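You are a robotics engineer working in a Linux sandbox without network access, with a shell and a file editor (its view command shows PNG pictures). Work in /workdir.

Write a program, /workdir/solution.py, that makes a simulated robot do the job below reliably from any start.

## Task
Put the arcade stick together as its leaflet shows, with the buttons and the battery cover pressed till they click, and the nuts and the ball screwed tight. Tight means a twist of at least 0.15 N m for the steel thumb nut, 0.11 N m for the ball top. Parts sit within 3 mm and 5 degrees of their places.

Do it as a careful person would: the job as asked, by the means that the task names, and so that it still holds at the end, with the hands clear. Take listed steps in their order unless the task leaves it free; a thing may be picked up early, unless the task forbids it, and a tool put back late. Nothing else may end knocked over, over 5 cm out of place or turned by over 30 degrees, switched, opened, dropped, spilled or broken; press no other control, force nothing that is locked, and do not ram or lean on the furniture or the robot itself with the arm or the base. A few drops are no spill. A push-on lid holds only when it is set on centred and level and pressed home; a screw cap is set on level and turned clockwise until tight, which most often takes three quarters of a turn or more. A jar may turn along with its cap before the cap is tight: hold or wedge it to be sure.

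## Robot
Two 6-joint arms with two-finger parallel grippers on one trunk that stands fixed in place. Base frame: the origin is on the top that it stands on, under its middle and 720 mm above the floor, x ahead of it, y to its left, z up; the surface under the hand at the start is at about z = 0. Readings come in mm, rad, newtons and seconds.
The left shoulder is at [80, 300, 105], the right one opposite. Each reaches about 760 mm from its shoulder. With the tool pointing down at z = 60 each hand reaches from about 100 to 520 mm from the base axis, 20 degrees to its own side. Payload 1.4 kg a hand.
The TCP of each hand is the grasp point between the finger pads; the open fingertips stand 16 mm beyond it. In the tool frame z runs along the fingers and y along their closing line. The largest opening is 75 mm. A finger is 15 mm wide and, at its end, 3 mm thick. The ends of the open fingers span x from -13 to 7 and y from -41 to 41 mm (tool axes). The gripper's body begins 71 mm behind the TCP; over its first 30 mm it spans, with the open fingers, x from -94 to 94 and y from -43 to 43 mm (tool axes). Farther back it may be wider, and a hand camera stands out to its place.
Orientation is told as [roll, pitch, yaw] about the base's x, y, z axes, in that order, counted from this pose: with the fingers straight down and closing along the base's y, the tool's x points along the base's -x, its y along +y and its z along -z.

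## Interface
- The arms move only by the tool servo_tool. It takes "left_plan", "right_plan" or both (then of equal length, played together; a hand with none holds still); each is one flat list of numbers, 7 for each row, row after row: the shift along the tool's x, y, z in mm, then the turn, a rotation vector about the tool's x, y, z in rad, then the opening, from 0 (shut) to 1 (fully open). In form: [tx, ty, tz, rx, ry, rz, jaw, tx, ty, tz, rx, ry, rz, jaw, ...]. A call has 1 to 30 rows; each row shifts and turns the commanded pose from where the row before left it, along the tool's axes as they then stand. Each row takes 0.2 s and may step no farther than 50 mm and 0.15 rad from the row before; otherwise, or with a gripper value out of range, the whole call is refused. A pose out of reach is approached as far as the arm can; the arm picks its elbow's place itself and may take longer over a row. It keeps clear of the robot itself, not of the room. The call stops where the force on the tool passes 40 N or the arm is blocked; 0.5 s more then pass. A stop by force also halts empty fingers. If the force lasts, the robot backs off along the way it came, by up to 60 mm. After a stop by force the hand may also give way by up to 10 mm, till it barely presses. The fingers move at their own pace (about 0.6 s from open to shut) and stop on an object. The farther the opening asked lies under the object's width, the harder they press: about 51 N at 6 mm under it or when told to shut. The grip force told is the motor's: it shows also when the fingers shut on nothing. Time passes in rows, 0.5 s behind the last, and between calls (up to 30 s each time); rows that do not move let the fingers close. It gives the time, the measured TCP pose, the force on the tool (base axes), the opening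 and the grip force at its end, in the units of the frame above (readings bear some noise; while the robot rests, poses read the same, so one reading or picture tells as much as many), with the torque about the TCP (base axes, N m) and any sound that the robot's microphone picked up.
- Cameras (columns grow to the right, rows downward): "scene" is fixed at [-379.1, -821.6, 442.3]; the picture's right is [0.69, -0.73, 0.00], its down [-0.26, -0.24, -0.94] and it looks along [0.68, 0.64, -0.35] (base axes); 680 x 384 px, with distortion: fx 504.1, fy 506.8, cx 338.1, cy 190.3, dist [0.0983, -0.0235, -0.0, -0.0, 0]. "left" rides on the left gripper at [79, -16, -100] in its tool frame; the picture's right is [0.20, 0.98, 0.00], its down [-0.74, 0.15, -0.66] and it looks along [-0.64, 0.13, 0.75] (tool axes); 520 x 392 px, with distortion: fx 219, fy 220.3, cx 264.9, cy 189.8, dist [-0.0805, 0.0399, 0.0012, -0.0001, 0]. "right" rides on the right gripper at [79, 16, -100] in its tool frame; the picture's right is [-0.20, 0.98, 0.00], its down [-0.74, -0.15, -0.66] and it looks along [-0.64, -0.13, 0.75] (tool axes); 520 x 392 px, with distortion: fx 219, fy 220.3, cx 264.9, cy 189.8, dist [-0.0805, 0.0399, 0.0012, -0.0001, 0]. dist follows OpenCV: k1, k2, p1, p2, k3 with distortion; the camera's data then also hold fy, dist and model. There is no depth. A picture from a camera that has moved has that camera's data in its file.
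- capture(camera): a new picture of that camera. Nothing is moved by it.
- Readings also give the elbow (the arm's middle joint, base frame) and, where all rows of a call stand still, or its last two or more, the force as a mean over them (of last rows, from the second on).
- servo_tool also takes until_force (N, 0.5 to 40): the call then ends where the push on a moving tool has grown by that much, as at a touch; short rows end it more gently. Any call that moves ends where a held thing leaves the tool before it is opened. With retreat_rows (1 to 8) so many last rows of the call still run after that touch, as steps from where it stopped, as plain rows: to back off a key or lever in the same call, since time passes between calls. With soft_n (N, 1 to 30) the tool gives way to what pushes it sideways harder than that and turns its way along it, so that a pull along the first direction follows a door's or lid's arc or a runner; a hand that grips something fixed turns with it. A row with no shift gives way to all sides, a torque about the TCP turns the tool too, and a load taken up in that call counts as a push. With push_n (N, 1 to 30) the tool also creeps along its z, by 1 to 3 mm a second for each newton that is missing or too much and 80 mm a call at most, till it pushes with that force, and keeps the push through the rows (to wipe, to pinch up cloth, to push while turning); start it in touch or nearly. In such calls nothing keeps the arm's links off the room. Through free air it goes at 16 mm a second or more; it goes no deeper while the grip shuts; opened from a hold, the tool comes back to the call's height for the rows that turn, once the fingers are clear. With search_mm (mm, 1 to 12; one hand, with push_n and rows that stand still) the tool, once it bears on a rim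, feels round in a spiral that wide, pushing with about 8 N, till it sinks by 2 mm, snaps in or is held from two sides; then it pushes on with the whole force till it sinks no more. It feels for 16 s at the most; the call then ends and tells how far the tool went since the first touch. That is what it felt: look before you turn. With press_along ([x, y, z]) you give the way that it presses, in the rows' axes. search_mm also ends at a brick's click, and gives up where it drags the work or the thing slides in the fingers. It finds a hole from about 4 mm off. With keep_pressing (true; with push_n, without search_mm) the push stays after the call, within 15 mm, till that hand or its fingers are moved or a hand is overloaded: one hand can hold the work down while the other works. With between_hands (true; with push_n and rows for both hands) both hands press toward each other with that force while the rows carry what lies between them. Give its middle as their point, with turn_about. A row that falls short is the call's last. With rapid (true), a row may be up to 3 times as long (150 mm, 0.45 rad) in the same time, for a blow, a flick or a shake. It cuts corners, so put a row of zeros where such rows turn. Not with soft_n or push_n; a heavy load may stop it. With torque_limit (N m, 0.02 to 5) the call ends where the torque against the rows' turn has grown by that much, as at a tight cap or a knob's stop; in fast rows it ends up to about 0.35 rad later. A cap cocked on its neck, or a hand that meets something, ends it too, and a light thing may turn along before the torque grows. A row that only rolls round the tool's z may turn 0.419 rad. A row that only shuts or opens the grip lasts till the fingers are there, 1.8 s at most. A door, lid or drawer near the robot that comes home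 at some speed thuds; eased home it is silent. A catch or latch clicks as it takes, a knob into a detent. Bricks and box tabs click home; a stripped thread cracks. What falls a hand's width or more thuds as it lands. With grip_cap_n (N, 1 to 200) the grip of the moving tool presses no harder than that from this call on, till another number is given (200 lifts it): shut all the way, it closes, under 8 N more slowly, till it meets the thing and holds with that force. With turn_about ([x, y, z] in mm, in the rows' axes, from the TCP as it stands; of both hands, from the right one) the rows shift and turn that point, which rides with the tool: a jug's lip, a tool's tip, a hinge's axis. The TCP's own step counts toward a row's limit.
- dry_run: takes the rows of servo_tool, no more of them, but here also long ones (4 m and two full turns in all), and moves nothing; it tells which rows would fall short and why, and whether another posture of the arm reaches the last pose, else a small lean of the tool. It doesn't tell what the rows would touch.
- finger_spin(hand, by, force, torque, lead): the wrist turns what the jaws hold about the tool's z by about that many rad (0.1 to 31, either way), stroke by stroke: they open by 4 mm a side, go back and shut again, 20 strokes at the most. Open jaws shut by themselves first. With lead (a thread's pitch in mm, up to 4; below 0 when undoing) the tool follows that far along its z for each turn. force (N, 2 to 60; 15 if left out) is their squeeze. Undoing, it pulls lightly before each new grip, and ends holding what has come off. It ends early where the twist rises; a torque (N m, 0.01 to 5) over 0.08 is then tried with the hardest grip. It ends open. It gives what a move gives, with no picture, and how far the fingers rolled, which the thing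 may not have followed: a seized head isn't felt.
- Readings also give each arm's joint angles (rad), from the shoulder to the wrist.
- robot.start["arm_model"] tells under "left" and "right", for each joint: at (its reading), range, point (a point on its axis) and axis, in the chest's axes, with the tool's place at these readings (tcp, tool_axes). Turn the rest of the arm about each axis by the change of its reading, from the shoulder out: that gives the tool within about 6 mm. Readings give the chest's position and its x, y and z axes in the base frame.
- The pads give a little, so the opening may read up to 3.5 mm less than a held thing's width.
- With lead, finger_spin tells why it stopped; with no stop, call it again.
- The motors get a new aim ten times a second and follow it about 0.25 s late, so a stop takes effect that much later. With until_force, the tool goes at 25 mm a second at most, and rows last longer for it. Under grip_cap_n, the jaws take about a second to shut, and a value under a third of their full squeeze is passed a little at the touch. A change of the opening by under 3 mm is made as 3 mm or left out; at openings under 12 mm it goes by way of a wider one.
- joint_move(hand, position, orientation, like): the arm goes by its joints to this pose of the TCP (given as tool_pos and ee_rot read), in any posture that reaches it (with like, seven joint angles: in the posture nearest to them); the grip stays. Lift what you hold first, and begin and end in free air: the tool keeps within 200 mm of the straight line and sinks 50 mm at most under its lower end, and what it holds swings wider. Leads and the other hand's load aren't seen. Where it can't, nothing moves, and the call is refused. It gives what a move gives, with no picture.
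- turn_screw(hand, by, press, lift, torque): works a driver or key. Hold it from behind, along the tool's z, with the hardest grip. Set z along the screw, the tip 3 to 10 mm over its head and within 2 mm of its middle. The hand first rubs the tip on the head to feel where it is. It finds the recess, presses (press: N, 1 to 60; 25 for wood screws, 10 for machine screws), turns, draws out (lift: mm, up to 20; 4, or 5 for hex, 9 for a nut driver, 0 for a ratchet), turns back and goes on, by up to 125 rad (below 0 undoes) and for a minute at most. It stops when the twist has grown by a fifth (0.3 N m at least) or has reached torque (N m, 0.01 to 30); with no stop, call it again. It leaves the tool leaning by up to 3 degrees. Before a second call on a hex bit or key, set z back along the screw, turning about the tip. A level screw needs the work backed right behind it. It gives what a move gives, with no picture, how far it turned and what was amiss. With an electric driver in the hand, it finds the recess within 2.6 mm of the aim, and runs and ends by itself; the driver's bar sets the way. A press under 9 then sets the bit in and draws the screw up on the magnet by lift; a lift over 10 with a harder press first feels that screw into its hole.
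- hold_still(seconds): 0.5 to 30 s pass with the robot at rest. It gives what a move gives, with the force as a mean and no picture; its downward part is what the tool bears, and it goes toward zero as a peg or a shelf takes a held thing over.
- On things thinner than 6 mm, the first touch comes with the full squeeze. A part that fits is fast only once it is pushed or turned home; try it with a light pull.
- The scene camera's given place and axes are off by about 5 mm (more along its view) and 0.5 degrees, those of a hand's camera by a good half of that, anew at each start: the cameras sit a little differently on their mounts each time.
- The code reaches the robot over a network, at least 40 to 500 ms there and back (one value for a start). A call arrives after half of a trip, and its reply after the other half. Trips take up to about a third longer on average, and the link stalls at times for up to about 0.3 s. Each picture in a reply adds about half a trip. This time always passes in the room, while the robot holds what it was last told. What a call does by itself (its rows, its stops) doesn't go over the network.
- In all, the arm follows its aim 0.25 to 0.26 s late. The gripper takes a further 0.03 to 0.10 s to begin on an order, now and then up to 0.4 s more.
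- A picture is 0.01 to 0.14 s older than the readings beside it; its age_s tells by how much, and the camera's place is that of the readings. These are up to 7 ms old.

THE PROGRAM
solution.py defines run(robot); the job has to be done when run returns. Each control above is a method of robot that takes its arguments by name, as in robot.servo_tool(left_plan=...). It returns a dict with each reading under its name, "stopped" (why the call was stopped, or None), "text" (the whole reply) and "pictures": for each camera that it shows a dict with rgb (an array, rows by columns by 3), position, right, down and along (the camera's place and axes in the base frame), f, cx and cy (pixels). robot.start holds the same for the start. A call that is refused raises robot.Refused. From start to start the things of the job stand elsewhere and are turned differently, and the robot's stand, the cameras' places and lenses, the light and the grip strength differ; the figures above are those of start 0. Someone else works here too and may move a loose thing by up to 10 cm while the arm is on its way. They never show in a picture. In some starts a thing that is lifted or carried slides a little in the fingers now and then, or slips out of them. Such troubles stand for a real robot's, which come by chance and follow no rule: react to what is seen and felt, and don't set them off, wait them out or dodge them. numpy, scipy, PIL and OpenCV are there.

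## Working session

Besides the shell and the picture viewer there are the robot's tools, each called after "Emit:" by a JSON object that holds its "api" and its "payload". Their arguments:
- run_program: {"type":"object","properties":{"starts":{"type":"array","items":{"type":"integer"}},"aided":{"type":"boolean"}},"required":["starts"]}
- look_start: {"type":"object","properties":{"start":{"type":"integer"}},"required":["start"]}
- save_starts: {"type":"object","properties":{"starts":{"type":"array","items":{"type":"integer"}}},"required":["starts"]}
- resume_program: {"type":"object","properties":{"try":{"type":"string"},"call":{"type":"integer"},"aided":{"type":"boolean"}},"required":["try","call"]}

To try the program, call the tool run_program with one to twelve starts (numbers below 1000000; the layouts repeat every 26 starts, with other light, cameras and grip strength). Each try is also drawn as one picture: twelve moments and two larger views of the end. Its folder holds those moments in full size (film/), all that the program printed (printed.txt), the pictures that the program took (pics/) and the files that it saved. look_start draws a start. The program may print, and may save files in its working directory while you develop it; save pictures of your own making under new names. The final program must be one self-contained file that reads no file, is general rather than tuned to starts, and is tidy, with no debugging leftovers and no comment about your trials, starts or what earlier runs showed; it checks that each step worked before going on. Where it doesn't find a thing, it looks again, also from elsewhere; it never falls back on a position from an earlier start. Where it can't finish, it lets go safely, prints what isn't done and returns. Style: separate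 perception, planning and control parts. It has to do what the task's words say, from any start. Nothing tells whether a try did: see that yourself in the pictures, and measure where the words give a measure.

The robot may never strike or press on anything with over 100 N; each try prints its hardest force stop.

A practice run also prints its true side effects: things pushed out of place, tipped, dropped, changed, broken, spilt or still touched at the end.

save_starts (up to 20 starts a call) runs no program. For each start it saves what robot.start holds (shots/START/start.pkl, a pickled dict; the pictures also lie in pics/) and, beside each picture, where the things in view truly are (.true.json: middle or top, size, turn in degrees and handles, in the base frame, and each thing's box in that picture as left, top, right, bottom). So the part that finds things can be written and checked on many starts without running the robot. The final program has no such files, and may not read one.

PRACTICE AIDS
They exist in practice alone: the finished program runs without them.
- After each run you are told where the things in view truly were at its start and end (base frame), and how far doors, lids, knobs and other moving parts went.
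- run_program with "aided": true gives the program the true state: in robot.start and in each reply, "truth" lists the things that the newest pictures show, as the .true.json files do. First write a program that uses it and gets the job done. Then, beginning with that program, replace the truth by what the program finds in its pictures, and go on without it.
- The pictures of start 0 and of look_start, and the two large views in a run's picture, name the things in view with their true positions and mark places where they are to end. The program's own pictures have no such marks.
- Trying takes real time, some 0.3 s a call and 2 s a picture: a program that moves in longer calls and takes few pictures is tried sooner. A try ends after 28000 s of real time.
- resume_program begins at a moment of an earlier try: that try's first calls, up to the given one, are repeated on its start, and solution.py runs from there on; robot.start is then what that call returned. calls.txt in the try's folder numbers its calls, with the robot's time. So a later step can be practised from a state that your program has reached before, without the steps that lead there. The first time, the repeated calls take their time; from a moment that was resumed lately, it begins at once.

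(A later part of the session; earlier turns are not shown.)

```bash
cd /workdir; cat src/36_scene.py src/40_planner.py
```

```text
class Scene:
    """What the hand's camera has shown of the case, the parts and the rest of the table."""
    FAIR_FIT, GOOD_FIT = 0.62, 0.73
    CASE_SHIFT = spread([1.5, 1.5, 0.01], [0.01, 0.01, 0.5])

    def __init__(self, calibration):
        self.calibration = calibration
        self.loose, self.mounted = [], []
        self.clutter, self.bare = np.zeros((0, 3)), []

    def fixtures(self, case):
        """The solids that stand on the case, with their poses in the world."""
        return [(stud, case) for stud in CASE_STUDS] + [solid for thing in self.mounted for solid in thing.solids(case)]

    def standing(self, but=None):
        """The solids of the case, of what is on it and of the loose parts, with their poses in the world."""
        case = self.calibration.case()
        loose = [solid for thing in self.loose if thing is not but for solid in thing.solids()]
        return [(CASE_BODY, case)] + self.fixtures(case) + loose

    def view(self, shot, solids=None):
        """A shot's view, hidden by the hand and the given solids, or else by the case with what is on it."""
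        if solids is None:
            solids = [(CASE_BODY, self.calibration.case())] + self.fixtures(self.calibration.case())
        tool = self.calibration.tool(shot.stance.joints, shot.stance.drive)
        hand = [(piece, tool @ pose) for piece, pose in hand_pieces(shot.stance.width)]
        held = shot.held.solids(tool) if shot.held else []
        return View(shot.picture, tool @ self.calibration.seat(), [*hand, *held, *solids])

    # ------------------------------------------------------------------ the hand and the case

    def see_fingers(self, shot):
        """Learns the camera's seat on the hand from the outline of the empty fingers."""
        def clear(points):
            x, y, z = points.T
            apart_from_other = (shot.stance.width > 10) | (np.abs(y) > 1.2 + 0.12 * np.maximum(0, -z - 5)) & (x > 0)
            return (np.abs(z - FINGER_SECTIONS[1][0]) > 0.2) & (z > -50) & (x > -32) & apart_from_other
        calibration = self.calibration
        covariance = calibration.covariance[calibration.SEAT, calibration.SEAT] + calibration.TOOL_NOISE
        fit = shot.picture.fit(finger(-1, shot.stance.width) + finger(1, shot.stance.width),
                               inverse(calibration.seat()), covariance, (), 6.0, clear)
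        if fit.support > 0.5:
            calibration.add_finger_view(fit)

    def _fit_case(self, shot, seen, covariance, reach):
        """Fits the case's marks, from and to a pose in the camera's frame."""
        view = self.view(shot, ())
        blockers = view.blockers + [(piece, pose, 1.0) for piece, pose in self.fixtures(seen)]
        return shot.picture.fit(CASE_MARKS, seen, covariance, blockers, reach)

    def _case_by_rings(self, shot):
        """Fits the case with no regard to where it last stood; None if too few rings show."""
        view = self.view(shot, ())
        rough, known, found = ring_pattern(view)
        if len(known) < 3:
            return None
        pixels, guess = shot.picture.pixels(carry(view.back, found)), view.back @ rough
        covariance = self.calibration.view_noise(shot.stance, rough) + spread([20, 20, 0.01], [0.01, 0.01, 10])
        prior = np.linalg.cholesky(np.linalg.inv(covariance)).T

        def misfit(step):
            return np.r_[(shot.picture.pixels(carry(guess @ nudge(step), known)) - pixels).ravel(), prior @ step]
        seen = guess @ nudge(least_squares(misfit, np.zeros(6), loss="soft_l1", x_scale="jac").x)
        for reach in (8.0, 3.0):
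            fit = self._fit_case(shot, seen, covariance, reach)
            seen = fit.pose
        return fit if fit.seen > 100 and fit.support > 0.6 else None

    def see_case(self, shot):
        """Learns from the case in a picture; gives its pose as seen from there, or None if it is not seen."""
        calibration, fit = self.calibration, None
        if calibration.knows_case:
            expected, covariance = calibration.case_in_view(shot.stance)
            fit = self._fit_case(shot, expected, covariance + self.CASE_SHIFT, 8.0)
            if fit.seen < 40:
                return None
        if fit is None or fit.support < 0.6:
            fit = self._case_by_rings(shot)
            if fit is None:
                return None
        if calibration.knows_case:
            moved = step_of(inverse(expected) @ fit.pose)[[0, 1, 5]]
            leeway = 3 * np.sqrt(np.diag(covariance))[[0, 1, 5]] + [1.5, 1.5, 0.6 * DEG]
        if not calibration.knows_case or (np.abs(moved) > leeway).any():
            calibration.add_case_place(calibration.camera(shot.stance) @ fit.pose)
        calibration.add_view(shot.stance, fit)
        return calibration.camera(shot.stance) @ fit.pose

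    # ------------------------------------------------------------------ loose parts

    def among_others(self, thing, views):
        """The views, hidden also by the loose parts round a thing."""
        others = [solid for other in self.loose if other is not thing and apart(other.pose, thing.pose) < 120
                  for solid in other.solids()]
        return [view.behind(others) for view in views]

    def vacant(self, place):
        """Whether a part may lie at a place: on the arm's side of the table, and not within anything known."""
        spot = place.pose[:2, 3]
        in_clutter = np.linalg.norm(self.clutter[:, :2] - spot, axis=1).min(initial=np.inf) < 8
        return (-600 < spot[1] < 170 and np.linalg.norm(spot - ARM_FOOT[:2]) < 600 and not in_clutter
                and (np.abs(spot - ARM_FOOT[:2]) > FOOT_PLATE).any()
                and not any(thing.covers(place) for thing in self.loose))

    def candidates(self, kind, views):
        """What shows whole and might be a part of a kind that stands on the table; the likeliest first."""
        places = filter(self.vacant, likely_places(kind, views))
        return filter(None, (examine(place, self.among_others(place, views), share=0.85) for place in places))

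    def take_stock(self, shots, kinds):
        """Checks the known parts that show, and looks for the missing ones; of look-alikes the best fit wins."""
        views = [self.view(shot) for shot in shots]
        for thing in list(self.loose):
            again = examine(thing, self.among_others(thing, views), 0.2)
            if again and again.score > self.FAIR_FIT:
                thing.pose = again.pose
            elif again and again.score < 0.5:
                self.loose.remove(thing)
        missing = Counter(kinds) - Counter(thing.kind for thing in self.loose)
        found = [thing for kind, count in missing.items() for thing in islice(self.candidates(kind, views), count + 4)]
        for thing in sorted(found, key=lambda thing: -thing.score):
            if thing.score > self.GOOD_FIT and missing[thing.kind] and self.vacant(thing):
                missing[thing.kind] -= 1
                self.loose.append(thing)

    def map_clutter(self, shots):
        """Notes bare patches of the table, and takes what hides a wide one for a slope that rises away from the arm."""
        layers = [self.view(shot, self.standing()).from_above("wood", 0.0) for shot in shots]
        seen = sum(weight for _, weight in layers) > 0
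        bare = np.any([shown * weight > 0.04 for shown, weight in layers], 0)
        roomy = cv2.blur(bare.astype(np.float32), (21, 21)) > 0.97
        self.bare = list(CELLS[::8, ::8][roomy[::8, ::8]])
        own_foot = (np.abs(CELLS - ARM_FOOT[:2]) < FOOT_PLATE + 35).all(-1)
        covered = cv2.morphologyEx((seen & ~bare & ~own_foot).astype(np.uint8), cv2.MORPH_CLOSE, np.ones((3, 3)))
        covered = cv2.morphologyEx(covered, cv2.MORPH_OPEN, np.ones((15, 15)))
        height = np.zeros(covered.shape)
        for i in range(1, len(height)):
            height[i] = covered[i] * (height[i - 1] + 2.1 * CELL)
        cells, height = CELLS[::2, ::4].reshape(-1, 2), height[::2, ::4].ravel()
        self.clutter = np.vstack([np.c_[cells, np.full(len(cells), z)][height >= z] for z in np.arange(5, 260, 15.0)])

    # ------------------------------------------------------------------ the part in the hand

    def see_grasped(self, shot, thing):
        """The part in the tool's frame, from a picture in which it is gripped and still stands on the table."""
        fit = self.view(shot).fit_standing(thing.kind, thing.pose, upright_spread(thing.kind, 2.0, 2.0, 0.2), 4.0)
        tool = self.calibration.tool(shot.stance.joints, shot.stance.drive)
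        return Thing(thing.kind, inverse(tool) @ fit.pose, fit.support)

    def see_held(self, shot):
        """The held part again. It may have sunk in the fingers or, less likely, have swung in them."""
        held, tool = shot.held, self.calibration.tool(shot.stance.joints, shot.stance.drive)
        view, to_part = self.view(shot, ()), adjoint(inverse(held.pose))

        def fitted(covariance, reach, doubt):
            pose = tool @ held.pose
            for window in (reach, 2.0):
                fit = view.fit(held.kind.pieces, pose, covariance, window)
                pose = fit.pose
            return Thing(held.kind, inverse(tool) @ pose, fit.support - doubt)
        best = max(fitted(spread([0.1, 0.1, 1.0], 0.1), 2.5, 0.0), fitted(spread([0.1, 0.1, 5.0], 0.1), 12.0, 0.1),
                   fitted(to_part @ spread([2.0, 0.3, 4.0], [0.5, 5.0, 0.5]) @ to_part.T, 16.0, 0.2),
                   key=lambda thing: thing.score)
        return best if best.score > 0.68 and np.linalg.norm((best.pose - held.pose)[:3, 3]) > 1.0 else held

    def see_mounted(self, shot, case, thing, mm):
        """A part on the case, fitted to a picture that shows the case at the given pose."""
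        view = self.view(shot, [(CASE_BODY, case @ shift(z=-1.0))] + self.fixtures(case))
        fit = view.fit(thing.kind.pieces, case @ thing.pose, upright_spread(thing.kind, mm, mm, 0.1), 3.0)
        return Thing(thing.kind, inverse(case) @ fit.pose, fit.support)


# ======================================================================== planning

TRAVEL_HEIGHT = 148.0
DRAG = 70.0
RELOCATION = 20.0   # the cost of setting a part down elsewhere for a better grip
STRAIGHT_ELBOW = np.arctan2(FOREARM[1], FOREARM[0])
NEAR_FOOT = 235.0
ARM_BASE = np.vstack([*(block(*FOOT_PLATE, (0, z), ARM_FOOT[:2]).lid for z in (30, 60)),
                      *(lathe([(48, z)], ARM_FOOT[:2], sides=24).points for z in range(70, 165, 15))])

# The sweep over the table: bearing from the arm's foot (degrees), distance, and the hand's roll (degrees).
SWEEP = ((-28, 170, -62), (-15, 300, -55), (-22, 330, 10), (-30, 230, 25), (10, 200, 0),
         (12, 325, 0), (40, 345, -20), (45, 320, 40), (58, 240, -35), (56, 225, 40))
# Views of the case: x and y from its middle, height, the hand's yaw and lean (degrees), and the opening.
CASE_VIEWS = ((-20, 90, 150, -40, 0, 75), (-50, -40, 165, 20, 0, 75), (-10, -110, 160, 70, 0, 0),
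              (50, -10, 120, 100, 0, 40), (10, 0, 125, 0, 0, 0), (-30, -10, 130, 0, 25, 75),
              (-20, 10, 110, 20, 15, 0), (50, -10, 120, -70, 0, 75))


def bearing(tool):
    return np.arctan2(tool[1, 3] - ARM_FOOT[1], tool[0, 3] - ARM_FOOT[0])


def reach(tool):
    return apart(tool, shift(*ARM_FOOT))


def outward(tool, by):
    return shift(by * np.cos(bearing(tool)), by * np.sin(bearing(tool))) @ tool


def hand_pose(point, yaw, lean=0.0):
    """The tool at a point with the fingers down, leaned about their closing line toward the camera."""
    return upright(*point, yaw) @ turn(1, -lean) @ FINGERS_DOWN


def grasp_pose(kind, yaw, lean=0.0):
    """The tool in a part's frame. However it leans, its fingertips end at the same height."""
    depth = (kind.grip_depth - FINGER_SECTIONS[0][1] * abs(np.sin(lean))) / np.cos(lean)
    return hand_pose((0, 0, kind.grip_height), yaw, lean) @ shift(z=depth - FINGER_TIP)


def shortfall(value, wanted, scale):
    return (max(0.0, wanted - value) / scale) ** 2


class Planner:
    """Chooses poses of the tool that the arm reaches with ease and that keep the hand off other things."""

    def __init__(self, scene, arm):
        self.scene, self.calibration, self.arm = scene, scene.calibration, arm

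    # ------------------------------------------------------------------ judging a pose

    def strain(self, tool):
        """Grows toward the joints' limits and a straight elbow; infinite out of reach."""
        joints = self.calibration.joints(tool)
        room, bend = joint_room(joints), joints[2] - STRAIGHT_ELBOW
        return np.inf if room < 0.04 or bend < 0.25 else shortfall(room, 0.2, 0.1) + shortfall(bend, 0.9, 0.2)

    def obstacles(self, near, but=None):
        """Points on all that stands round a place."""
        points = np.vstack([self.scene.clutter, *(carry(pose, piece.lid) for piece, pose in self.scene.standing(but))])
        return points[np.linalg.norm(points[:, :2] - near[:2, 3], axis=1) < 240]

    @staticmethod
    def clearance(tool, opening, obstacles):
        """How near the hand comes to anything that stands higher than its fingertips."""
        points = obstacles[obstacles[:, 2] > carry(tool, [0, 0, FINGER_TIP])[2] - 1]
        pieces = hand_pieces(opening) + [(CAMERA_MOUNT, np.eye(4)), (WRIST, np.eye(4))]
        return min(piece.distance(carry(inverse(tool @ pose), points)).min(initial=np.inf) for piece, pose in pieces)

    def foot_room(self, tool):
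        """About how near the hand comes to its own arm's foot."""
        return self.clearance(tool, 50, ARM_BASE) if reach(tool) < NEAR_FOOT + 40 else np.inf

    def cost(self, tool, rise, opening, obstacles):
        """Of working at a pose, which the tool must reach straight down from so much higher."""
        strain = max(self.strain(tool), self.strain(shift(z=rise) @ tool))
        clearance = self.clearance(tool, opening, obstacles) if strain < np.inf else -np.inf
        room = self.foot_room(tool) if clearance > -3 else -np.inf
        if room < -10:
            return np.inf
        roll = wrap(yaw_of(tool @ FINGERS_DOWN) - bearing(tool))
        return strain + 0.2 * roll ** 2 + shortfall(clearance, 14, 3.5) + shortfall(room, 20, 12)

    def cheapest(self, options, opening=lambda tool: None, depth=0.0):
        """Of (cost, pose) pairs, the best pose that the robot lets the tool reach and press so far down from."""
        for cost, tool in sorted(options, key=lambda option: option[0]):
            if cost == np.inf:
                break
            if reach(tool) > NEAR_FOOT:
                return tool
            poses = self.route(self.arm.tool, tool) + [shift(z=-depth) @ outward(tool, -4)]
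            joints = [self.calibration.joints(pose) for pose in poses]
            if min(map(joint_room, joints)) > 0 and self.arm.may_pass(joints, opening(tool)):
                return tool
        raise Trouble("the hand finds no way to a place")

    # ------------------------------------------------------------------ getting about

    def raised(self, tool, height):
        """The tool at another height, leaned back as far as the arm needs; near its foot it may stay lower."""
        frame, room = upright(*tool[:3, 3], bearing(tool)), min(10.0, self.foot_room(tool)) - 2
        for z in np.arange(height, min(tool[2, 3], height - 45), -10):
            poses = (shift(z=z - tool[2, 3]) @ frame @ turn(1, -lean) @ inverse(frame) @ tool
                     for lean in np.arange(0, 50, 2) * DEG)
            pose = next((pose for pose in poses if self.strain(pose) < np.inf), None)
            if pose is not None and self.foot_room(pose) > room:
                return pose
        return tool

    def route(self, start, goal):
        """Straight up, across at a safe height and well away from the arm's foot, and straight down."""
        def column(tool):
            heights = [*np.arange(tool[2, 3] + 20, TRAVEL_HEIGHT - 10, 30), max(TRAVEL_HEIGHT, tool[2, 3])]
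            poses = [self.raised(tool, height) for height in heights]
            if across and reach(tool) < NEAR_FOOT - 35:
                poses.append(self.raised(outward(poses[-1], NEAR_FOOT - 25 - reach(tool)), heights[-1]))
            return poses
        across = apart(start, goal) > 25 or abs(wrap(yaw_of(start @ FINGERS_DOWN) - yaw_of(goal @ FINGERS_DOWN))) > 0.4
        return column(start) + column(goal)[::-1] + [goal]

    def sweep(self):
        poses = [hand_pose((upright(*ARM_FOOT[:2], 0, swing * DEG) @ [distance, 0, 155, 1])[:3], (swing + roll) * DEG)
                 for swing, distance, roll in SWEEP]
        return [self.raised(pose, pose[2, 3]) for pose in poses]

    def case_views(self):
        middle = self.calibration.case()[:2, 3]
        return [(self.raised(hand_pose((*middle + (x, y), z), yaw * DEG, lean * DEG), z), opening)
                for x, y, z, yaw, lean, opening in CASE_VIEWS]

    # ------------------------------------------------------------------ handling parts

    def _placings(self, step, held):
        case, kind = self.calibration.case(), step.kind
        obstacles = self.obstacles(case @ shift(*step.place))
        tools = [case @ upright(*step.place, step.seat, yaw) @ inverse(held)
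                 for yaw in np.arange(0, 2 * np.pi - 0.01, kind.period or 15 * DEG)]
        return [(self.cost(tool, step.entry - step.seat + 12, kind.width(inverse(held)) + 10, obstacles), tool)
                for tool in tools]

    def placing_cost(self, step, held):
        return np.inf if step.kind.awkward(inverse(held)) else min(cost for cost, _ in self._placings(step, held))

    def placing(self, step, held):
        """The part's best yaw on the case; held is its pose in the tool's frame."""
        tool = self.cheapest(self._placings(step, held), depth=22.0 if step.clicks else 8.0)
        return yaw_of(inverse(self.calibration.case()) @ tool @ held)

    def grasp(self, thing, step):
        """The best pose of the tool in a part's frame, for taking it up and for setting it in.

        If need be it is an awkward one that only does to move the part elsewhere."""
        @cache
        def afterwards(yaw, lean):
            return min(self.placing_cost(step, inverse(grasp_pose(kind, yaw, lean))), RELOCATION)
        kind, obstacles, options = thing.kind, self.obstacles(thing.pose, thing), []
        ends = (0, -1, 1) if len(kind.grip_widths) > 1 and reach(thing.pose) < NEAR_FOOT else (0,)
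        for lean, yaw, end in product(np.arange(-32, 41, 8) * DEG, np.arange(0, 360, 15) * DEG, ends):
            grasp = grasp_pose(kind, yaw, lean)
            grasp = shift(*end * kind.leeway(grasp)) @ grasp if end else grasp
            skew, opening = kind.skew(grasp), kind.opening(grasp)
            if skew < 35 * DEG and opening > kind.width(grasp) + 7:
                cost = self.cost(thing.pose @ grasp, kind.rise + 10, opening, obstacles)
                if cost < np.inf:
                    cost += 10 * skew + (RELOCATION + 1 if end else afterwards(yaw if kind.period else 0.0, lean))
                    options.append((cost + (lean / 0.3) ** 2 + 1.5 * (opening > 62), thing.pose @ grasp))
        back = inverse(thing.pose)
        return back @ self.cheapest(options, lambda tool: kind.opening(back @ tool))

    def drag(self, thing):
        """How shut fingertips, pressed on its top, slide a part into the open: the tool's first pose, and its shift."""
        obstacles = self.obstacles(thing.pose, thing)
        around = np.vstack([obstacles, ARM_BASE]) * [1, 1, 0] + [0, 0, 1]

        def merit(way):
            poses = [shift(*share * way) @ thing.pose for share in np.linspace(0, 1, 7)]
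            rooms = [min(piece.distance(carry(inverse(pose), around)).min() for piece in thing.kind.solids)
                     for pose in poses]
            return 4 * min(*rooms, 8) + min(rooms[-1], 40) - abs(reach(poses[-1]) - 300) / 2
        way = max((DRAG * turn(2, angle)[:2, 0] for angle in np.arange(0, 360, 7.5) * DEG), key=merit)
        top = carry(thing.pose, [0, 0, thing.kind.height])
        tools = [hand_pose(top, yaw, lean) @ shift(z=-FINGER_TIP)
                 for yaw, lean in product(np.arange(0, 360, 10) * DEG, np.arange(-16, 33, 8) * DEG)]
        return self.cheapest([(sum(self.cost(shift(*share * way) @ tool, 15, 0, obstacles) for share in (0, 0.5, 1))
                               + (tilt_of(tool @ FINGERS_DOWN) / 0.15) ** 2, tool) for tool in tools], lambda _: 0), way

    def parking(self, held):
        """The best pose of the tool for setting the held part down on a bare patch of the table."""
        here, opening, options = self.arm.tool, held.kind.opening(inverse(held.pose)), []
        for spot in (shift(*at) for at in self.scene.bare):
            obstacles = self.obstacles(spot)
            room = np.linalg.norm(obstacles[:, :2] - spot[:2, 3], axis=1).min(initial=np.inf) - held.kind.radius
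            if room > 8 and 200 < reach(spot) < 430:
                extra = shortfall(room, 35, 12) + apart(spot, here) / 150
                tools = [spot @ turn(2, yaw) @ inverse(held.pose) for yaw in np.arange(0, 360, 60) * DEG]
                options += [(self.cost(tool, 20, opening, obstacles) + extra, tool) for tool in tools]
        return self.cheapest(options)

    def stroke(self, kind, seat):
        """The widest turn that the hand can make round a screwed part: its middle pose, and half its angle."""
        obstacles, runs, pitch = self.obstacles(seat), [[]], 3.5 * DEG
        for roll in np.arange(126 * DEG, -127 * DEG, -pitch):
            tool = shift(*seat[:3, 3]) @ grasp_pose(kind, bearing(seat) + roll)
            if (self.strain(tool) < 1.5 and self.foot_room(tool) > 15
                    and self.clearance(tool, kind.width(tool) + 8, obstacles) > 4):
                runs[-1].append(tool)
            else:
                runs.append([])
        run = max(runs, key=len)
        if len(run) < 15:
            raise Trouble(f"there is no room to turn the {kind.name}")
        return run[len(run) // 2], (len(run) - 1) // 2 * pitch
```

```bash
cd /workdir; cat src/50_arm.py src/55_hand.py
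```

```text
# ========================================================================= control

class Arm:
    """Moves the right arm by its joints, and makes up for their friction and softness."""
    DEAD_BAND = np.array([5, 10, 10, 9, 8, 6]) * 1e-3
    STIFFNESS = np.array([80, 80, 80, 10, 10, 10]) * 1e3

    def __init__(self, robot, calibration):
        self.robot, self.calibration = robot, calibration
        self.clicks = 0
        self._take(robot.start)
        self.aim, self.opening = self.joints.copy(), min(self.width, FULL_OPENING)
        self.bias, self.dead_band = np.zeros(6), self.DEAD_BAND.copy()

    def _take(self, reply):
        self.reply = reply
        self.joints, self.width = read_joints(reply), reply["right_width"]
        self.force, self.twist = np.array(reply["right_contact_force"], float), reply["right_wrist_torque"][2]
        self._listen(reply)

    def _listen(self, reply):
        self.clicks += "snap" in reply["text"]
        return reply

    @property
    def stance(self):
        return Stance(self.joints, np.clip((self.aim - self.bias - self.joints) / self.dead_band, -1, 1), self.width)

    @property
    def tool(self):
        return self.calibration.tool(self.joints, self.stance.drive)

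    def _plan(self, aims):
        poses = tool_at(np.vstack([self.aim, *aims]))
        rows = np.c_[step_of(inverse(poses[:-1]) @ poses[1:]), np.full(len(aims), self.opening / FULL_OPENING)]
        return rows.round(6).ravel().tolist()

    def send(self, aims, opening=None, **options):
        """Plays one row for each aim; tells why it was stopped, if it was."""
        self.opening = self.opening if opening is None else float(np.clip(opening, 0, FULL_OPENING))
        for first in range(0, len(aims), 30):
            part = aims[first:first + 30]
            self._take(self.robot.servo_tool(right_plan=self._plan(part), **options))
            self.aim = part[-1]
            stopped = self.reply["stopped"] or ("out of reach" if "out of reach" in self.reply["text"] else None)
            if stopped:
                self.aim, self.bias = self.joints.copy(), np.zeros(6)
                return stopped
        return None

    def may_pass(self, waypoints, opening=None):
        """Asks the robot whether the arm keeps clear of itself; it judges by the opening as that stands."""
        if opening is not None and abs(opening - self.opening) > 3:
            self.grip(opening)
        aims = [self.aim]
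        for goal in waypoints:
            aims += list(np.linspace(aims[-1], goal + self.bias, int(np.abs(goal - aims[-1]).max() / 0.6) + 2)[1:])
        return "fall short" not in self.robot.dry_run(right_plan=self._plan(aims[1:][-30:]))["text"]

    @staticmethod
    def _between(start, end, pace):
        """Rows along a straight line of the joints, no more than the pace apart."""
        poses = tool_at(np.linspace(start, end, 9))
        steps = step_of(inverse(poses[:-1]) @ poses[1:])
        size = 8 * max(np.linalg.norm(steps[:, :3], axis=1).max() / pace,
                       np.linalg.norm(steps[:, 3:], axis=1).max() / 0.14)
        return list(np.linspace(start, end, int(size) + 2)[1:])

    def _wind_up(self, joints, push):
        """How far the aim must lie beyond the joints for the tool to push down with a force."""
        return -push * jacobian(lambda q: tool_at(q)[2, 3], joints) / self.STIFFNESS

    def move(self, waypoints, opening=None, pace=40.0, push=0.0, touching=False, **options):
        """Goes through joint readings, and at the last of them pushes down with a force."""
        wanted, aims = self.joints, [self.aim]
        for goal in waypoints:
            start, way = wanted, np.clip((goal - wanted) / 0.003, -1, 1)
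            for wanted in self._between(start, goal, pace):
                aims += self._between(aims[-1], wanted + self.bias + way * self.dead_band, 45.0)
        if push:
            aims += self._between(aims[-1], aims[-1] + self._wind_up(wanted, push), 8.0)
        before = self.joints
        stopped = self.send(aims[1:], opening, **options)
        if not (stopped or touching or push):
            lag, moved = self.aim - self.joints, (self.joints - before) * way > 0.003
            surprise = moved * (lag - way * self.dead_band - self.bias)
            self.dead_band = np.clip(self.dead_band + 0.08 * surprise * way, 0.002, 0.04)
            self.bias = np.clip(self.bias + 0.45 * surprise, lag - 1.2 * self.dead_band, lag + 1.2 * self.dead_band)
        return stopped

    def relax(self):
        """Takes the load off whatever the tool bears on."""
        self.move([self.joints], touching=True)

    def grip(self, opening, **options):
        return self.send([self.aim], opening, **options)

    def capture(self):
        """A picture, taken once the arm has come to rest."""
        for _ in range(4):
            before = self.joints
            self._take(self.robot.hold_still(seconds=0.5))
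            if np.abs(self.joints - before).max() < 0.003:
                break
        return Picture(self._listen(self.robot.capture(camera="right"))["pictures"]["right"])


class Hand:
    """Takes the tool through poses of the world, and feels what it meets."""
    SQUEEZE = 40.0
    TIGHT = 0.32    # N m; about twice what the task asks, since the joints' friction shows in the reading

    def __init__(self, arm, planner):
        self.arm, self.planner, self.held = arm, planner, None

    def shoot(self):
        return Shot(self.arm.capture(), self.arm.stance, self.held)

    def go(self, poses, **options):
        """Tells whether the move was ended by the torque limit."""
        joints = [self.arm.calibration.joints(pose) for pose in poses]
        if min(map(joint_room, joints)) < 0:
            raise Trouble("a place is out of reach")
        return self._check(self.arm.move(joints, **options))

    def _check(self, stopped):
        if self.held and ("left the tool" in (stopped or "") or self.arm.width < 0.5 * self.held.kind.grip_widths[0]):
            name, self.held = self.held.kind.name, None
            raise Trouble(f"the {name} slipped out of the fingers")
        if stopped and "torque" not in stopped:
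            raise Trouble(f"the arm was stopped ({stopped})")
        return bool(stopped)

    def travel(self, goal, **options):
        self.go(self.planner.route(self.arm.tool, goal), **options)

    def glide(self, goal, pace=12.0, **options):
        """Goes along a straight line."""
        start = self.arm.tool
        step = step_of(inverse(start) @ goal)
        parts = int(max(np.linalg.norm(step[:3]) / 12, np.linalg.norm(step[3:]) / 0.12)) + 1
        self.go([start @ nudge(step * (i + 1) / parts) for i in range(parts)], pace=pace, **options)

    def rise(self, by, **options):
        self.go([self.planner.raised(self.arm.tool, self.arm.tool[2, 3] + by * share) for share in (0.3, 0.6, 1.0)],
                pace=12.0, **options)

    def miss(self, goal):
        """How far the fingertips are beside and above where they should be."""
        x, y, z = carry(self.arm.tool, [0, 0, FINGER_TIP]) - carry(goal, [0, 0, FINGER_TIP])
        return np.hypot(x, y), z

    def settle(self, goal, beside, above, tries=4, **options):
        """Goes to a pose, and again till the fingertips are that near to it."""
        self.glide(goal, 8.0, **options)
        for _ in range(tries):
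            if (np.abs(self.miss(goal)) < (beside, above)).all():
                break
            self.glide(goal, 3.0)

    def shut(self, kind, grasp, squeeze=SQUEEZE):
        """Tells whether the fingers met something as wide as that part."""
        self.arm.grip(0, grip_cap_n=squeeze)
        return -3.5 - 25 * kind.skew(grasp) < self.arm.width - kind.width(grasp) < 1.5 + 8 * kind.skew(grasp)

    def let_go(self, margin=10.0):
        """Takes the load off the part and opens."""
        self.held = None
        self.arm.relax()
        self.arm.grip(self.arm.width + margin)

    def feel_in(self, inside):
        """Lowers the held part to just under a pose; tells whether it got there."""
        self.glide(shift(z=-4.5) @ inside, 4.0, touching=True)
        if 0 <= self.miss(inside)[1] < 2.5:
            self.press(6)
        return self.miss(inside)[1] < 0

    def comes_off(self):
        """Pulls lightly at the held part; tells whether it rose, or else has caught on a thread."""
        goal = shift(z=8) @ self.arm.tool
        self.glide(goal, 4.0, touching=True)
        if self.miss(goal)[1] > -6 or self.arm.force[2] > -2.5:
            return True
        self.arm.relax()
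        return False

    def press(self, force):
        self._check(self.arm.move([self.arm.joints], push=force))

    def rolled(self, middle):
        return step_of(inverse(middle) @ self.arm.tool)[5]

    def roll(self, middle, angle, **options):
        """Turns about the axis of a pose, till the tool stands so far clockwise of it."""
        now = self.rolled(middle)
        return self.go([middle @ turn(2, a) for a in np.linspace(now, angle, int(abs(angle - now) / 0.13) + 2)[1:]],
                       **options)

    def turn_till_tight(self, kind, middle, half, most):
        """Screws a part down stroke by stroke, and then in small steps till it is tight; gives the turns made."""
        drag, turned, stiff = [0.05], 0.0, False
        if abs(self.rolled(middle)) > half:
            self.travel(shift(z=kind.rise + 12) @ middle @ turn(2, -half))
            self.settle(shift(z=kind.rise + 8) @ middle @ turn(2, -half), 1.5, 2.5)
        while turned < 2 * np.pi * most:
            self.roll(shift(z=1) @ middle, -half)
            self.settle(middle @ turn(2, -half), 1.5, 1.2, 2)
            if not self.shut(kind, middle, 200.0 if stiff else 25.0):
                raise Trouble(f"the {kind.name} is not on its thread")
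            if stiff:
                for angle in np.arange(4, 46, 3.5) * DEG:
                    self.go([middle @ turn(2, angle - half)], touching=True)
                    if self.arm.twist - np.median(drag) > self.TIGHT:
                        self.let_go(8.0)
                        return turned / (2 * np.pi)
                stiff = False
            else:
                stiff = self.roll(shift(z=-1) @ middle, half, touching=True, torque_limit=0.12)
                drag += [] if stiff else [self.arm.twist]
            turned += self.rolled(middle) + half
            self.let_go(8.0)
        raise Trouble(f"the {kind.name} does not get tight")
```

```bash
cd /workdir; cat src/60_job.py; cat dev/dbg.py; cat dev/drop.py; cat dev/t35.py; cat dev/rp.py
```

```text
# ========================================================================= the job

# Where a part is tried, in turn, round the place at which its hole is seen.
PECKS = [shift(radius * np.cos(angle), radius * np.sin(angle))
         for radius, angles in ((0.0, (0, 0)), (1.2, (0, 180, 60, 240, 120, 300)), (2.4, (30, 210, 90, 270, 150, 330)))
         for angle in np.array(angles) * DEG]


class Assembly:
    """Works through the leaflet, and checks each step before the next."""

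    def __init__(self, robot):
        start = robot.start
        self.calibration = Calibration(inverse(read_tool(start)) @ read_camera(start["pictures"]["right"]))
        self.scene = Scene(self.calibration)
        self.arm = Arm(robot, self.calibration)
        self.planner = Planner(self.scene, self.arm)
        self.hand = Hand(self.arm, self.planner)
        self.todo = list(LEAFLET)

    def work(self):
        self.survey()
        while self.todo:
            self.mount(self.todo[0])
            self.todo.pop(0)

    # ------------------------------------------------------------------ looking

    def look_from(self, poses, opening=None):
        """A picture from the end of a way, or from as far as the arm gets along it."""
        with suppress(Trouble):
            self.hand.go(poses, opening=opening)
        return self.hand.shoot()

    def look_round(self):
        """Pictures from the poses of the sweep, the nearest first."""
        poses = self.planner.sweep()
        while poses:
            pose = poses.pop(np.argmin([apart(pose, self.arm.tool) for pose in poses]))
            yield self.look_from(self.planner.route(self.arm.tool, pose), 0)

    def take_stock(self, shots):
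        kinds = [step.kind for step in self.todo]
        self.scene.take_stock(shots, kinds[1:] if self.hand.held else kinds)

    def survey(self):
        """Finds the case, calibrates the hand on it, and finds the parts and the clutter round them."""
        self.hand.go([self.planner.raised(self.arm.tool, 180), self.planner.raised(hand_pose((280, -350, 0), 0), 180)])
        shots = [self.look_from([pose], 0) for pose in self.planner.sweep()]
        for shot in [shot for shot in shots if self.scene.see_case(shot) is None]:
            self.scene.see_case(shot)
        if not self.calibration.knows_case:
            raise Trouble("the case is not in sight")
        for pose, opening in self.planner.case_views():
            shots.append(self.look_from([pose], opening))
            self.scene.see_fingers(shots[-1])
            self.scene.see_case(shots[-1])
        self.take_stock(shots)
        self.scene.map_clutter(shots)

    def locate(self, kind):
        """A loose part of this kind; if none is known, the table is searched."""
        shots, search = [], self.look_round()
        while not any(thing.kind is kind for thing in self.scene.loose):
            shots.append(next(search, None))
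            if shots[-1] is None:
                raise Trouble(f"no {kind.name} stands on the table")
            self.scene.see_case(shots[-1])
            self.take_stock(shots)
        return next(thing for thing in self.scene.loose if thing.kind is kind)

    def stays(self, thing):
        """Looks at a part again, and tells whether it is still where it was."""
        was = thing.pose
        self.take_stock([self.hand.shoot()])
        return thing in self.scene.loose and apart(thing.pose, was) < 6

    def sight_slot(self, step, must_see=False):
        """A step's place on the case's top, and the held part, as they are seen from here."""
        shot, was = self.hand.shoot(), self.calibration.case()
        case = self.scene.see_case(shot)
        if case is None and must_see and all(self.scene.see_case(shot) is None for shot in self.look_round()):
            raise Trouble("the case is not in sight")
        if apart(self.calibration.case() @ shift(*step.place), was @ shift(*step.place)) > 6:
            raise Trouble("the case has moved")
        self.hand.held = self.scene.see_held(shot)
        case = self.calibration.case() if case is None else case
        slot = case @ shift(*step.place)
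        joystick = next((thing for thing in self.scene.mounted if thing.kind is JOYSTICK), None)
        if joystick and step.place == WELL:
            slot = case @ shift(*self.scene.see_mounted(shot, case, joystick, 1.0).pose[:2, 3])
        return upright(*slot[:3, 3], yaw_of(slot))

    # ------------------------------------------------------------------ the steps

    def mount(self, step):
        """Does one step of the leaflet; after a mishap it tries again, with a fresh grip every other time."""
        for attempt in range(6):
            try:
                if self.hand.held and attempt % 2 == 0:
                    self.set_down()
                if not self.hand.held:
                    self.pick(step)
                seat = self.insert(step)
                break
            except Trouble as trouble:
                print(f"Trying again: {trouble}.")
        else:
            raise Trouble(f"the {step.kind.name} could not be set in")
        if step.turns:
            self.screw(step, seat)
        else:
            self.hand.let_go()
        self.hand.rise(step.kind.rise + 12)
        self.scene.mounted.append(Thing(step.kind, upright(*step.place, step.seat)))

    def pick(self, step):
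        kind, hand = step.kind, self.hand
        for _ in range(8):
            thing = self.locate(kind)
            try:
                grasp = self.planner.grasp(thing, step)
            except Trouble:
                self.slide_out(thing)
                continue
            hand.travel(self.planner.raised(thing.pose @ grasp, TRAVEL_HEIGHT), opening=kind.opening(grasp))
            if not self.stays(thing):
                continue
            grasp = self.planner.grasp(thing, step)
            hand.travel(shift(z=kind.rise + 10) @ thing.pose @ grasp, opening=kind.opening(grasp))
            if self.stays(thing) and self.take(thing, grasp):
                if not kind.awkward(grasp) and self.planner.placing_cost(step, hand.held.pose) < np.inf:
                    return
                self.set_down()
        raise Trouble(f"the {kind.name} could not be picked up")

    def slide_out(self, thing):
        """Slides a part that the fingers cannot get round to where they can."""
        start, way = self.planner.drag(thing)
        self.hand.travel(shift(z=15) @ start, opening=0)
        if self.stays(thing):
            self.hand.go([shift(*share * way, -6) @ start for share in np.linspace(0, 1, 8)], pace=5.0, touching=True)
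            thing.pose = shift(*0.85 * way) @ thing.pose
            self.hand.rise(30)

    def take(self, thing, grasp):
        """Comes down on a part from just above it, grips and lifts it; tells whether that worked."""
        kind, hand = thing.kind, self.hand
        hand.settle(shift(z=kind.rise + 3) @ thing.pose @ grasp, 1.8, 2.5)
        for higher in (0.0, 1.3):
            goal = shift(z=higher) @ thing.pose @ grasp
            hand.settle(goal, 1.5, 0.9, 3)
            if hand.miss(goal)[1] < 3 and hand.shut(kind, grasp):
                hand.held = self.scene.see_grasped(hand.shoot(), thing)
                self.scene.loose.remove(thing)
                self.scene.bare.append(thing.pose[:2, 3])
                hand.rise(15)
                return True
            self.arm.grip(kind.opening(grasp))
        hand.rise(kind.rise + 10)
        return False

    def set_down(self):
        """Puts the held part on a bare patch of the table."""
        hand, held = self.hand, self.hand.held
        spot = self.planner.parking(held)
        hand.travel(shift(z=10) @ spot)
        hand.glide(shift(z=-5) @ spot, 4.0, touching=True)
        pose = self.arm.tool @ held.pose
        self.scene.loose.insert(0, Thing(held.kind, upright(*pose[:2, 3], 0, yaw_of(pose))))
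        hand.let_go()
        hand.rise(held.kind.rise + 12)

    def insert(self, step):
        """Sets the held part in and presses it home; gives the pose of its seat in the world."""
        hand = self.hand
        yaw = self.planner.placing(step, hand.held.pose)
        slot = self.calibration.case() @ shift(*step.place)

        def tool(height):
            return slot @ upright(0, 0, height, yaw) @ inverse(hand.held.pose)
        hand.travel(self.planner.raised(tool(step.entry + 20), max(TRAVEL_HEIGHT, tool(step.entry + 20)[2, 3])))
        slot = self.sight_slot(step, must_see=True)
        hand.travel(tool(step.entry + 10))
        for peck in PECKS:
            slot = self.sight_slot(step) @ peck
            hand.settle(tool(step.entry + 4), 0.8, 2.0)
            clicks = self.arm.clicks
            if hand.feel_in(tool(step.inside)) or step.turns and not hand.comes_off():
                break
            hand.glide(tool(step.entry + 10))
        else:
            raise Trouble(f"the {step.kind.name} does not go in")
        slot = shift(*(self.arm.tool @ hand.held.pose)[:2, 3] - slot[:2, 3]) @ slot
        if step.turns:
            return slot @ shift(z=step.seat)
        hand.glide(tool(step.seat), 6.0, touching=True)
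        for force in (10, 16, 22, 28, 33) if step.clicks else (5, 10):
            hand.press(force)
            if self.arm.clicks > clicks if step.clicks else hand.miss(tool(step.seat))[1] < 2:
                return slot @ shift(z=step.seat)
        raise Trouble(f"the {step.kind.name} does not go home")

    def screw(self, step, seat):
        self.hand.press(4)
        self.hand.let_go(8.0)
        turns = self.hand.turn_till_tight(step.kind, *self.planner.stroke(step.kind, seat), step.turns + 4)
        if turns < 0.6 * step.turns:
            raise Trouble(f"the {step.kind.name} jams on its thread")

    def retire(self):
        """Sets down what the hand still holds, and takes the hand clear of the work."""
        with suppress(Trouble):
            if self.hand.held:
                self.set_down()
        with suppress(Trouble):
            if not self.hand.held and self.arm.width > self.arm.opening + 2:
                self.hand.let_go()
            self.hand.travel(self.planner.raised(hand_pose((280, -380, 0), 0), 170))


def run(robot):
    assembly = Assembly(robot)
    try:
        assembly.work()
        print("The arcade stick is put together.")
    except (Trouble, robot.Refused) as trouble:
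        print(f"Stopped: {trouble}. Not done: {', '.join(step.kind.name for step in assembly.todo)}.")
    assembly.retire()
"""debug wrapper: logs, checkpoints, resume"""
import lib,time,io,traceback
from lib import *
F=[None];N=[0];SH=[];TRUTH=[None];A=[None]
def log(*a):
    if F[0] is None: F[0]=open('debug.txt','a')
    print(*a,file=F[0],flush=True)
lib.log=log
class Rob:
    def __init__(s,r): s.r=r;s.start=r.start;s.Refused=r.Refused
    def __getattr__(s,n):
        f=getattr(s.r,n)
        def g(**k):
            x=f(**k);N[0]+=1
            if n=='capture': TRUTH[0]=x.get('truth')
            return x
        return g
import re
def notes(r): return [l for l in r['text'].split('\n') if l and not re.match(r'(left_|right_|chest|clock|truth|right joints allow|left joints allow)',l)]
D=[0]
def wrap_(cls,name,after=None,before=None):
    f=getattr(cls,name)
    def g(s,*a,**k):
        if before: before(s,*a,**k)
        r=f(s,*a,**k)
        if after: after(s,r,*a,**k)
        return r
    setattr(cls,name,g)
def fmt(P): return f"{P[:3,3].round(1)} yaw {yaw_of(P)/DEG:.1f} tilt {tilt_of(P)/DEG:.1f}"
def fmth(P): return f"{P[:3,3].round(2)} axis {(P[:3,2]/DEG).round(1)[:2]}"
def a_send(s,r,aims,opening=None,**k):
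    T=s.tool;x=''
    j=A[0]
    if j and j.hand.held and j.todo and j.calibration.knows_case:
        d=inverse(j.calibration.case()@shift(*j.todo[0].place))@T@j.hand.held.pose
        if np.hypot(*d[:2,3])<15: x=f' part {d[:3,3].round(1)}'
    log(f"    #{N[0]} t{s.reply['clock']:.0f} n{len(aims)} tcp {T[:3,3].round(1)} y{yaw_of(T@FINGERS_DOWN)/DEG:.0f} F {s.force} Mz {s.twist} w {s.width} g {s.reply['right_grasp_force']}{x}",k or '',notes(s.reply) or '')
wrap_(Arm,'send',a_send)
def a_shoot(s,r):
    SH.append(dict(n=N[0],stance=r.stance.__dict__,held=r.held and (r.held.kind.name,r.held.pose),values=s.arm.calibration.values.copy(),truth=TRUTH[0],step=len(LEAFLET)-len(A[0].todo)))
    log(f'  shot #{N[0]}')
wrap_(Hand,'shoot',a_shoot)
wrap_(Hand,'settle',lambda s,r,goal,*a,**k:log('  settled %.1f %.1f'%s.miss(goal)))
wrap_(Hand,'comes_off',lambda s,r:log('  comes_off',r))
wrap_(Hand,'feel_in',lambda s,r,*a,**k:log('  feel_in',r))
wrap_(Scene,'see_case',lambda s,r,sh:log('  case',None if r is None else (step_of(inverse(s.calibration.case())@r)/[1,1,1,DEG,DEG,DEG]).round(2),'places',(len(s.calibration.values)-24)//3))
wrap_(Scene,'see_grasped',lambda s,r,sh,t:log('  grasped',fmth(r.pose),'%.2f'%r.score))
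wrap_(Scene,'see_held',lambda s,r,sh:log('  held','same' if r is sh.held else 'SLID '+fmth(r.pose)+' %.2f'%r.score))
wrap_(Scene,'see_mounted',lambda s,r,*a:log('  mounted',r.kind.name,fmt(r.pose),'%.2f'%r.score))
OLD={}
def b_stock(s,*a): OLD.clear();OLD.update({t:t.pose for t in s.loose})
def a_stock(s,r,*a):
    k=A[0].todo[0].kind
    log('  stock',len(s.loose),'/',len(A[0].todo),*[f'NEW {t.kind.name} {t.pose[:2,3].round()} {t.score:.2f};' for t in s.loose if t not in OLD],*[f'LOST {t.kind.name};' for t in OLD if t not in s.loose],*[f'{t.kind.name} d {(t.pose-OLD[t])[:2,3].round(1)};' for t in s.loose if t in OLD and (t.kind is k or apart(t.pose,OLD[t])>3)])
wrap_(Scene,'take_stock',a_stock,b_stock)
def a_grasp(s,r,t,st):
    T=t.pose@r;log('  grasp at',t.pose[:2,3].round(),'roll %.0f lean %.0f clear %.0f strain %.1f'%(wrap(yaw_of(T@FINGERS_DOWN)-bearing(T))/DEG,np.arcsin(r[2,0])/DEG*-1,s.clearance(T,t.kind.width(r)+12,s.obstacles(t.pose,t)),s.strain(T)),'r %.0f foot %.0f skew %.0f'%(reach(T),s.foot_room(T),t.kind.skew(r)/DEG),'off',carry(r,[0,0,FINGER_TIP])[:2].round(),'AWKWARD'*bool(t.kind.awkward(r)))
wrap_(Planner,'grasp',a_grasp)
wrap_(Planner,'drag',lambda s,r,t:log('  DRAG',t.pose[:2,3].round(),r[1],'roll %.0f tilt %.0f'%(wrap(yaw_of(r[0]@FINGERS_DOWN)-bearing(r[0]))/DEG,tilt_of(r[0]@FINGERS_DOWN)/DEG)))
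wrap_(Planner,'stroke',lambda s,r,*a:log('  stroke %.0f'%(2*r[1]/DEG)))
wrap_(Arm,'may_pass',lambda s,r,w,o=None:log('  may_pass',r,'#%d'%N[0],'r %.0f'%reach(tool_at(w[-1])),o))
wrap_(Hand,'turn_till_tight',lambda s,r,*a:log('  turns %.1f'%r))
wrap_(Assembly,'set_down',lambda s,r:log('  SETDOWN',fmt(s.scene.loose[0].pose)))
STATIC={}
def _reg():
    for i,st in enumerate(LEAFLET): STATIC[f's{i}']=st;STATIC[f'k{i}']=st.kind
_reg();BYID={id(v):k for k,v in STATIC.items()}
class Pk(pickle.Pickler):
    def persistent_id(s,o): return 'robot' if isinstance(o,Rob) else BYID.get(id(o))
def load_ck(path,robot=None):
    class Up(pickle.Unpickler):
        def persistent_load(s,p): return robot if p=='robot' else STATIC[p]
    return Up(open(path,'rb')).load()
def checkpoint(j,name):
    r=j.arm.reply;j.arm.reply={k:v for k,v in r.items() if k!='pictures'}
    Pk(open(f'ck_{name}.pkl','wb')).dump((j,N[0]));log(f'CHECKPOINT ck_{name} call {N[0]}')
def truth_line(j):
    T=TRUTH[0] or [];c=[t for t in T if 'case' in t['name']]
    if c:
        C=upright(*c[0]['centre'][:2],46,c[0]['yaw']*DEG)
        return [(t['name'],carry(inverse(C),t['centre'])[:2].round(1),t['foot_top_z'][0]-46,t['tilt']) for t in T if t['foot_top_z'][0]>5]
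def b_mount(s,st):
    i=LEAFLET.index(st);log(f"=== {i} {st.kind.name} t {s.arm.reply['clock']}");checkpoint(s,i);save()
wrap_(Assembly,'mount',None,b_mount)
wrap_(Assembly,'screw',None,lambda s,st,*a:checkpoint(s,f'{LEAFLET.index(st)}s'))
_init=Trouble.__init__
def tell_truth(j):
    for cam in ('scene','right'):
        T=j.arm.robot.r.capture(camera=cam).get('truth') or [];N[0]+=1
        log('  TRUTH',cam,[(t['name'],t['centre'],t['foot_top_z'],t['yaw'],t['tilt']) for t in T if j.todo[0].kind.name.split()[0] in t['name']+' thumb'*('nut' in t['name']) or 'case' in t['name']])
        if cam=='right': SH.append(dict(n=N[0],stance=j.arm.stance.__dict__,held=None,values=j.calibration.values.copy(),truth=T,step=len(LEAFLET)-len(j.todo)))
def t_init(s,*a):
    _init(s,*a);log('  TROUBLE',*a)
    if A[0] and A[0].todo and re.search('slipped|stands|thread|tight|go in|go home|case',a[0]): tell_truth(A[0])
_mount=Assembly.mount
GO_ON=[True];LAST=[15]
def mount_on(s,st):
    if LEAFLET.index(st)>LAST[0]: return
    try: _mount(s,st)
    except Trouble as t:
        log('  GAVEUP',t);print('GAVEUP',t)
        if st.kind is JOYSTICK or not GO_ON[0]: raise
        if s.hand.held: s.set_down()
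Assembly.mount=mount_on
Trouble.__init__=t_init
def save(): pickle.dump(SH,open('shots.pkl','wb'))
def go(robot,ck=None,prep=None):
    rob=Rob(robot);init=Assembly.__init__
    def ini(s,r):
        A[0]=s
        if ck:
            j,N[0]=load_ck(ck,rob);s.__dict__=j.__dict__;s.survey=lambda:None
            if prep: prep(s)
        else: init(s,r)
    Assembly.__init__=ini
    if ck:
        gs=lambda s:{k:v for k,v in s.__dict__.items() if k!='survey'};Assembly.__getstate__=gs
    try: lib.run(rob)
    except BaseException: log(traceback.format_exc());raise
    finally: save();print('clock',A[0].arm.reply['clock'],'calls',N[0])
"""practice only: lets parts fall in mid-carry, to see how they land and to collect pictures of them"""
from dbg import *
import dbg
def let_fall(j,step,rng):
    hand,arm=j.hand,j.arm
    yaw=j.planner.placing(step,hand.held.pose);goal=j.calibration.case()@upright(*step.place,step.entry+20,yaw)@inverse(hand.held.pose)
    W=[j.calibration.joints(p) for p in j.planner.route(arm.tool,j.planner.raised(goal,max(TRAVEL_HEIGHT,goal[2,3])))]
    aims=[arm.aim]
    for w in W: aims+=arm._between(aims[-1],w+arm.bias,40.)
    aims=aims[1:31];k=int(rng.integers(1,len(aims)));aims=aims[:k+2]
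    P=np.array(arm._plan(aims)).reshape(-1,7);P[k:,6]=min(1,(arm.width+8)/75)
    arm._take(arm.robot.servo_tool(right_plan=P.ravel().tolist()));arm.aim=aims[-1];arm.opening=P[-1,6]*75
    if arm.reply['stopped']: arm.aim,arm.bias=arm.joints.copy(),np.zeros(6)
    hand.held=None;log('  DROPPED row',k,'of',len(W),fmt(arm.tool));return k
def go(robot,p=0.7):
    rob=Rob(robot);j=Assembly.__new__(Assembly);A[0]=j;j.__init__(rob);rng=np.random.default_rng(int(abs(robot.start['right_tool_pos'][0])*1000));D=[]
    try:
        j.survey();j.stock0=list(j.scene.loose)
        while j.todo:
            st=j.todo[0];i=LEAFLET.index(st)
            try:
                if 2<=i<=9 and rng.random()>p or i==10 and rng.random()<.3: dbg._mount(j,st)
                else:
                    log(f'=== {i} {st.kind.name}');j.pick(st);k=let_fall(j,st,rng);j.arm.grip(0);checkpoint(j,i);at=j.arm.tool;n0=len(SH)
                    j.hand.shoot()
                    for roll in (-100,-50,0,50,100):
                        pose=j.planner.raised(upright(*at[:2,3],TRAVEL_HEIGHT,bearing(at)+roll*DEG)@shift(-30)@FINGERS_DOWN,TRAVEL_HEIGHT)
                        if j.planner.cost(pose,0,0,j.planner.obstacles(pose))<10: j.look_from(j.planner.route(j.arm.tool,pose),0)
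                    T=(rob.r.capture(camera='scene').get('truth') or []);N[0]+=1
                    T=T+[t for s in SH[n0:] for t in s['truth'] or []]
                    D.append(dict(i=i,at=at,shots=[s['n'] for s in SH[n0:]],truth=T,k=k));pickle.dump(D,open('drops.pkl','wb'))
            except Trouble as t: log('  GAVEUP',t)
            j.todo.pop(0);save()
    except BaseException: log(traceback.format_exc());raise
    finally: save()
import sys;sys.path.insert(0,'/workdir/dev')
from rp import *
TN={'thumb nut':'steel thumb nut'}
def tname(k): return TN.get(k.name) or k.name.replace(' button',' arcade button')
def drops(pat):
    for d in sorted(glob.glob('/workdir/runs/'+pat)):
        run=os.path.basename(d);S=shots(run)
        for D in pickle.load(open(d+'/drops.pkl','rb')):
            j,_=load_ck(f"{d}/ck_{D['i']}.pkl");kind=LEAFLET[D['i']].kind
            c=[t for t in D['truth'] if 'case' in t['name']][0]
            M=j.calibration.case()@inverse(upright(*c['centre'][:2],46,c['yaw']*DEG))
            before=[tuple(t['centre']) for s in S if s['n']<D['shots'][0] and s['step']==D['i'] for t in s['truth'] or [] if t['name']==tname(kind)]
            T=[t for t in D['truth'] if t['name']==tname(kind)]
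            if kind.name in('white button','thumb nut') and len({tuple(t['centre']) for t in T})>1:
                T2=[t for t in T if min([np.linalg.norm(np.subtract(t['centre'],b)) for b in before]+[99])>2];T=T2 or T
                T=sorted(T,key=lambda t:np.linalg.norm(carry(M,t['centre'])[:2]-D['at'][:2,3]))
            t=T[0] if T else None
            yield run,D,j,kind,t,(carry(M,t['centre']) if t else None)
if __name__=='__main__':
    rows=[]
    for run,D,j,kind,t,c in drops(sys.argv[1]):
        rows.append((D['i'],f"{run[4:]} {kind.name:14s} row {D['k']:2d} h {D['at'][2,3]:.0f} views {len(D['shots'])} "+(f"d {np.linalg.norm(c[:2]-D['at'][:2,3]):4.0f} foot {t['foot_top_z'][0]:3.0f} tilt {t['tilt']}" if t else 'NOT SEEN')))
    for r in sorted(rows): print(r[1])
"""replay helpers"""
from dbg import *
import dbg
dbg.F[0]=open('/dev/null','w')
KN={st.kind.name:st.kind for st in LEAFLET}
def rd(run): return glob.glob(f'/workdir/runs/{run}')[0]
def shots(run): return pickle.load(open(rd(run)+'/shots.pkl','rb'))
def pic(run,n):
    N=[s['n'] for s in shots(run)];P=sorted((f[:-4] for f in glob.glob(f'{rd(run)}/pics/*_right.png')),key=lambda f:int(os.path.basename(f).split('_')[0]))
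    f=P[len(P)-len(N)+N.index(n)];d=json.load(open(f+'.json'));d['rgb']=cv2.imread(f+'.png')[:,:,::-1].copy();return Picture(d)
def get(run,n,prev=True):
    S=shots(run);i=[s['n'] for s in S].index(n);s=S[i]
    j,_=load_ck(f"{rd(run)}/ck_{s['step']}.pkl");dbg.A[0]=j
    if len(s['values'])==len(j.calibration.values): j.calibration.values=s['values']
    return j,Shot(pic(run,n),Stance(**s['stance']),s['held'] and Thing(KN[s['held'][0]],s['held'][1],.85)),s
def draw(sh,items,scale=2,box=(0,0,520,392)): return overlay(sh.picture,items,box,scale)
```

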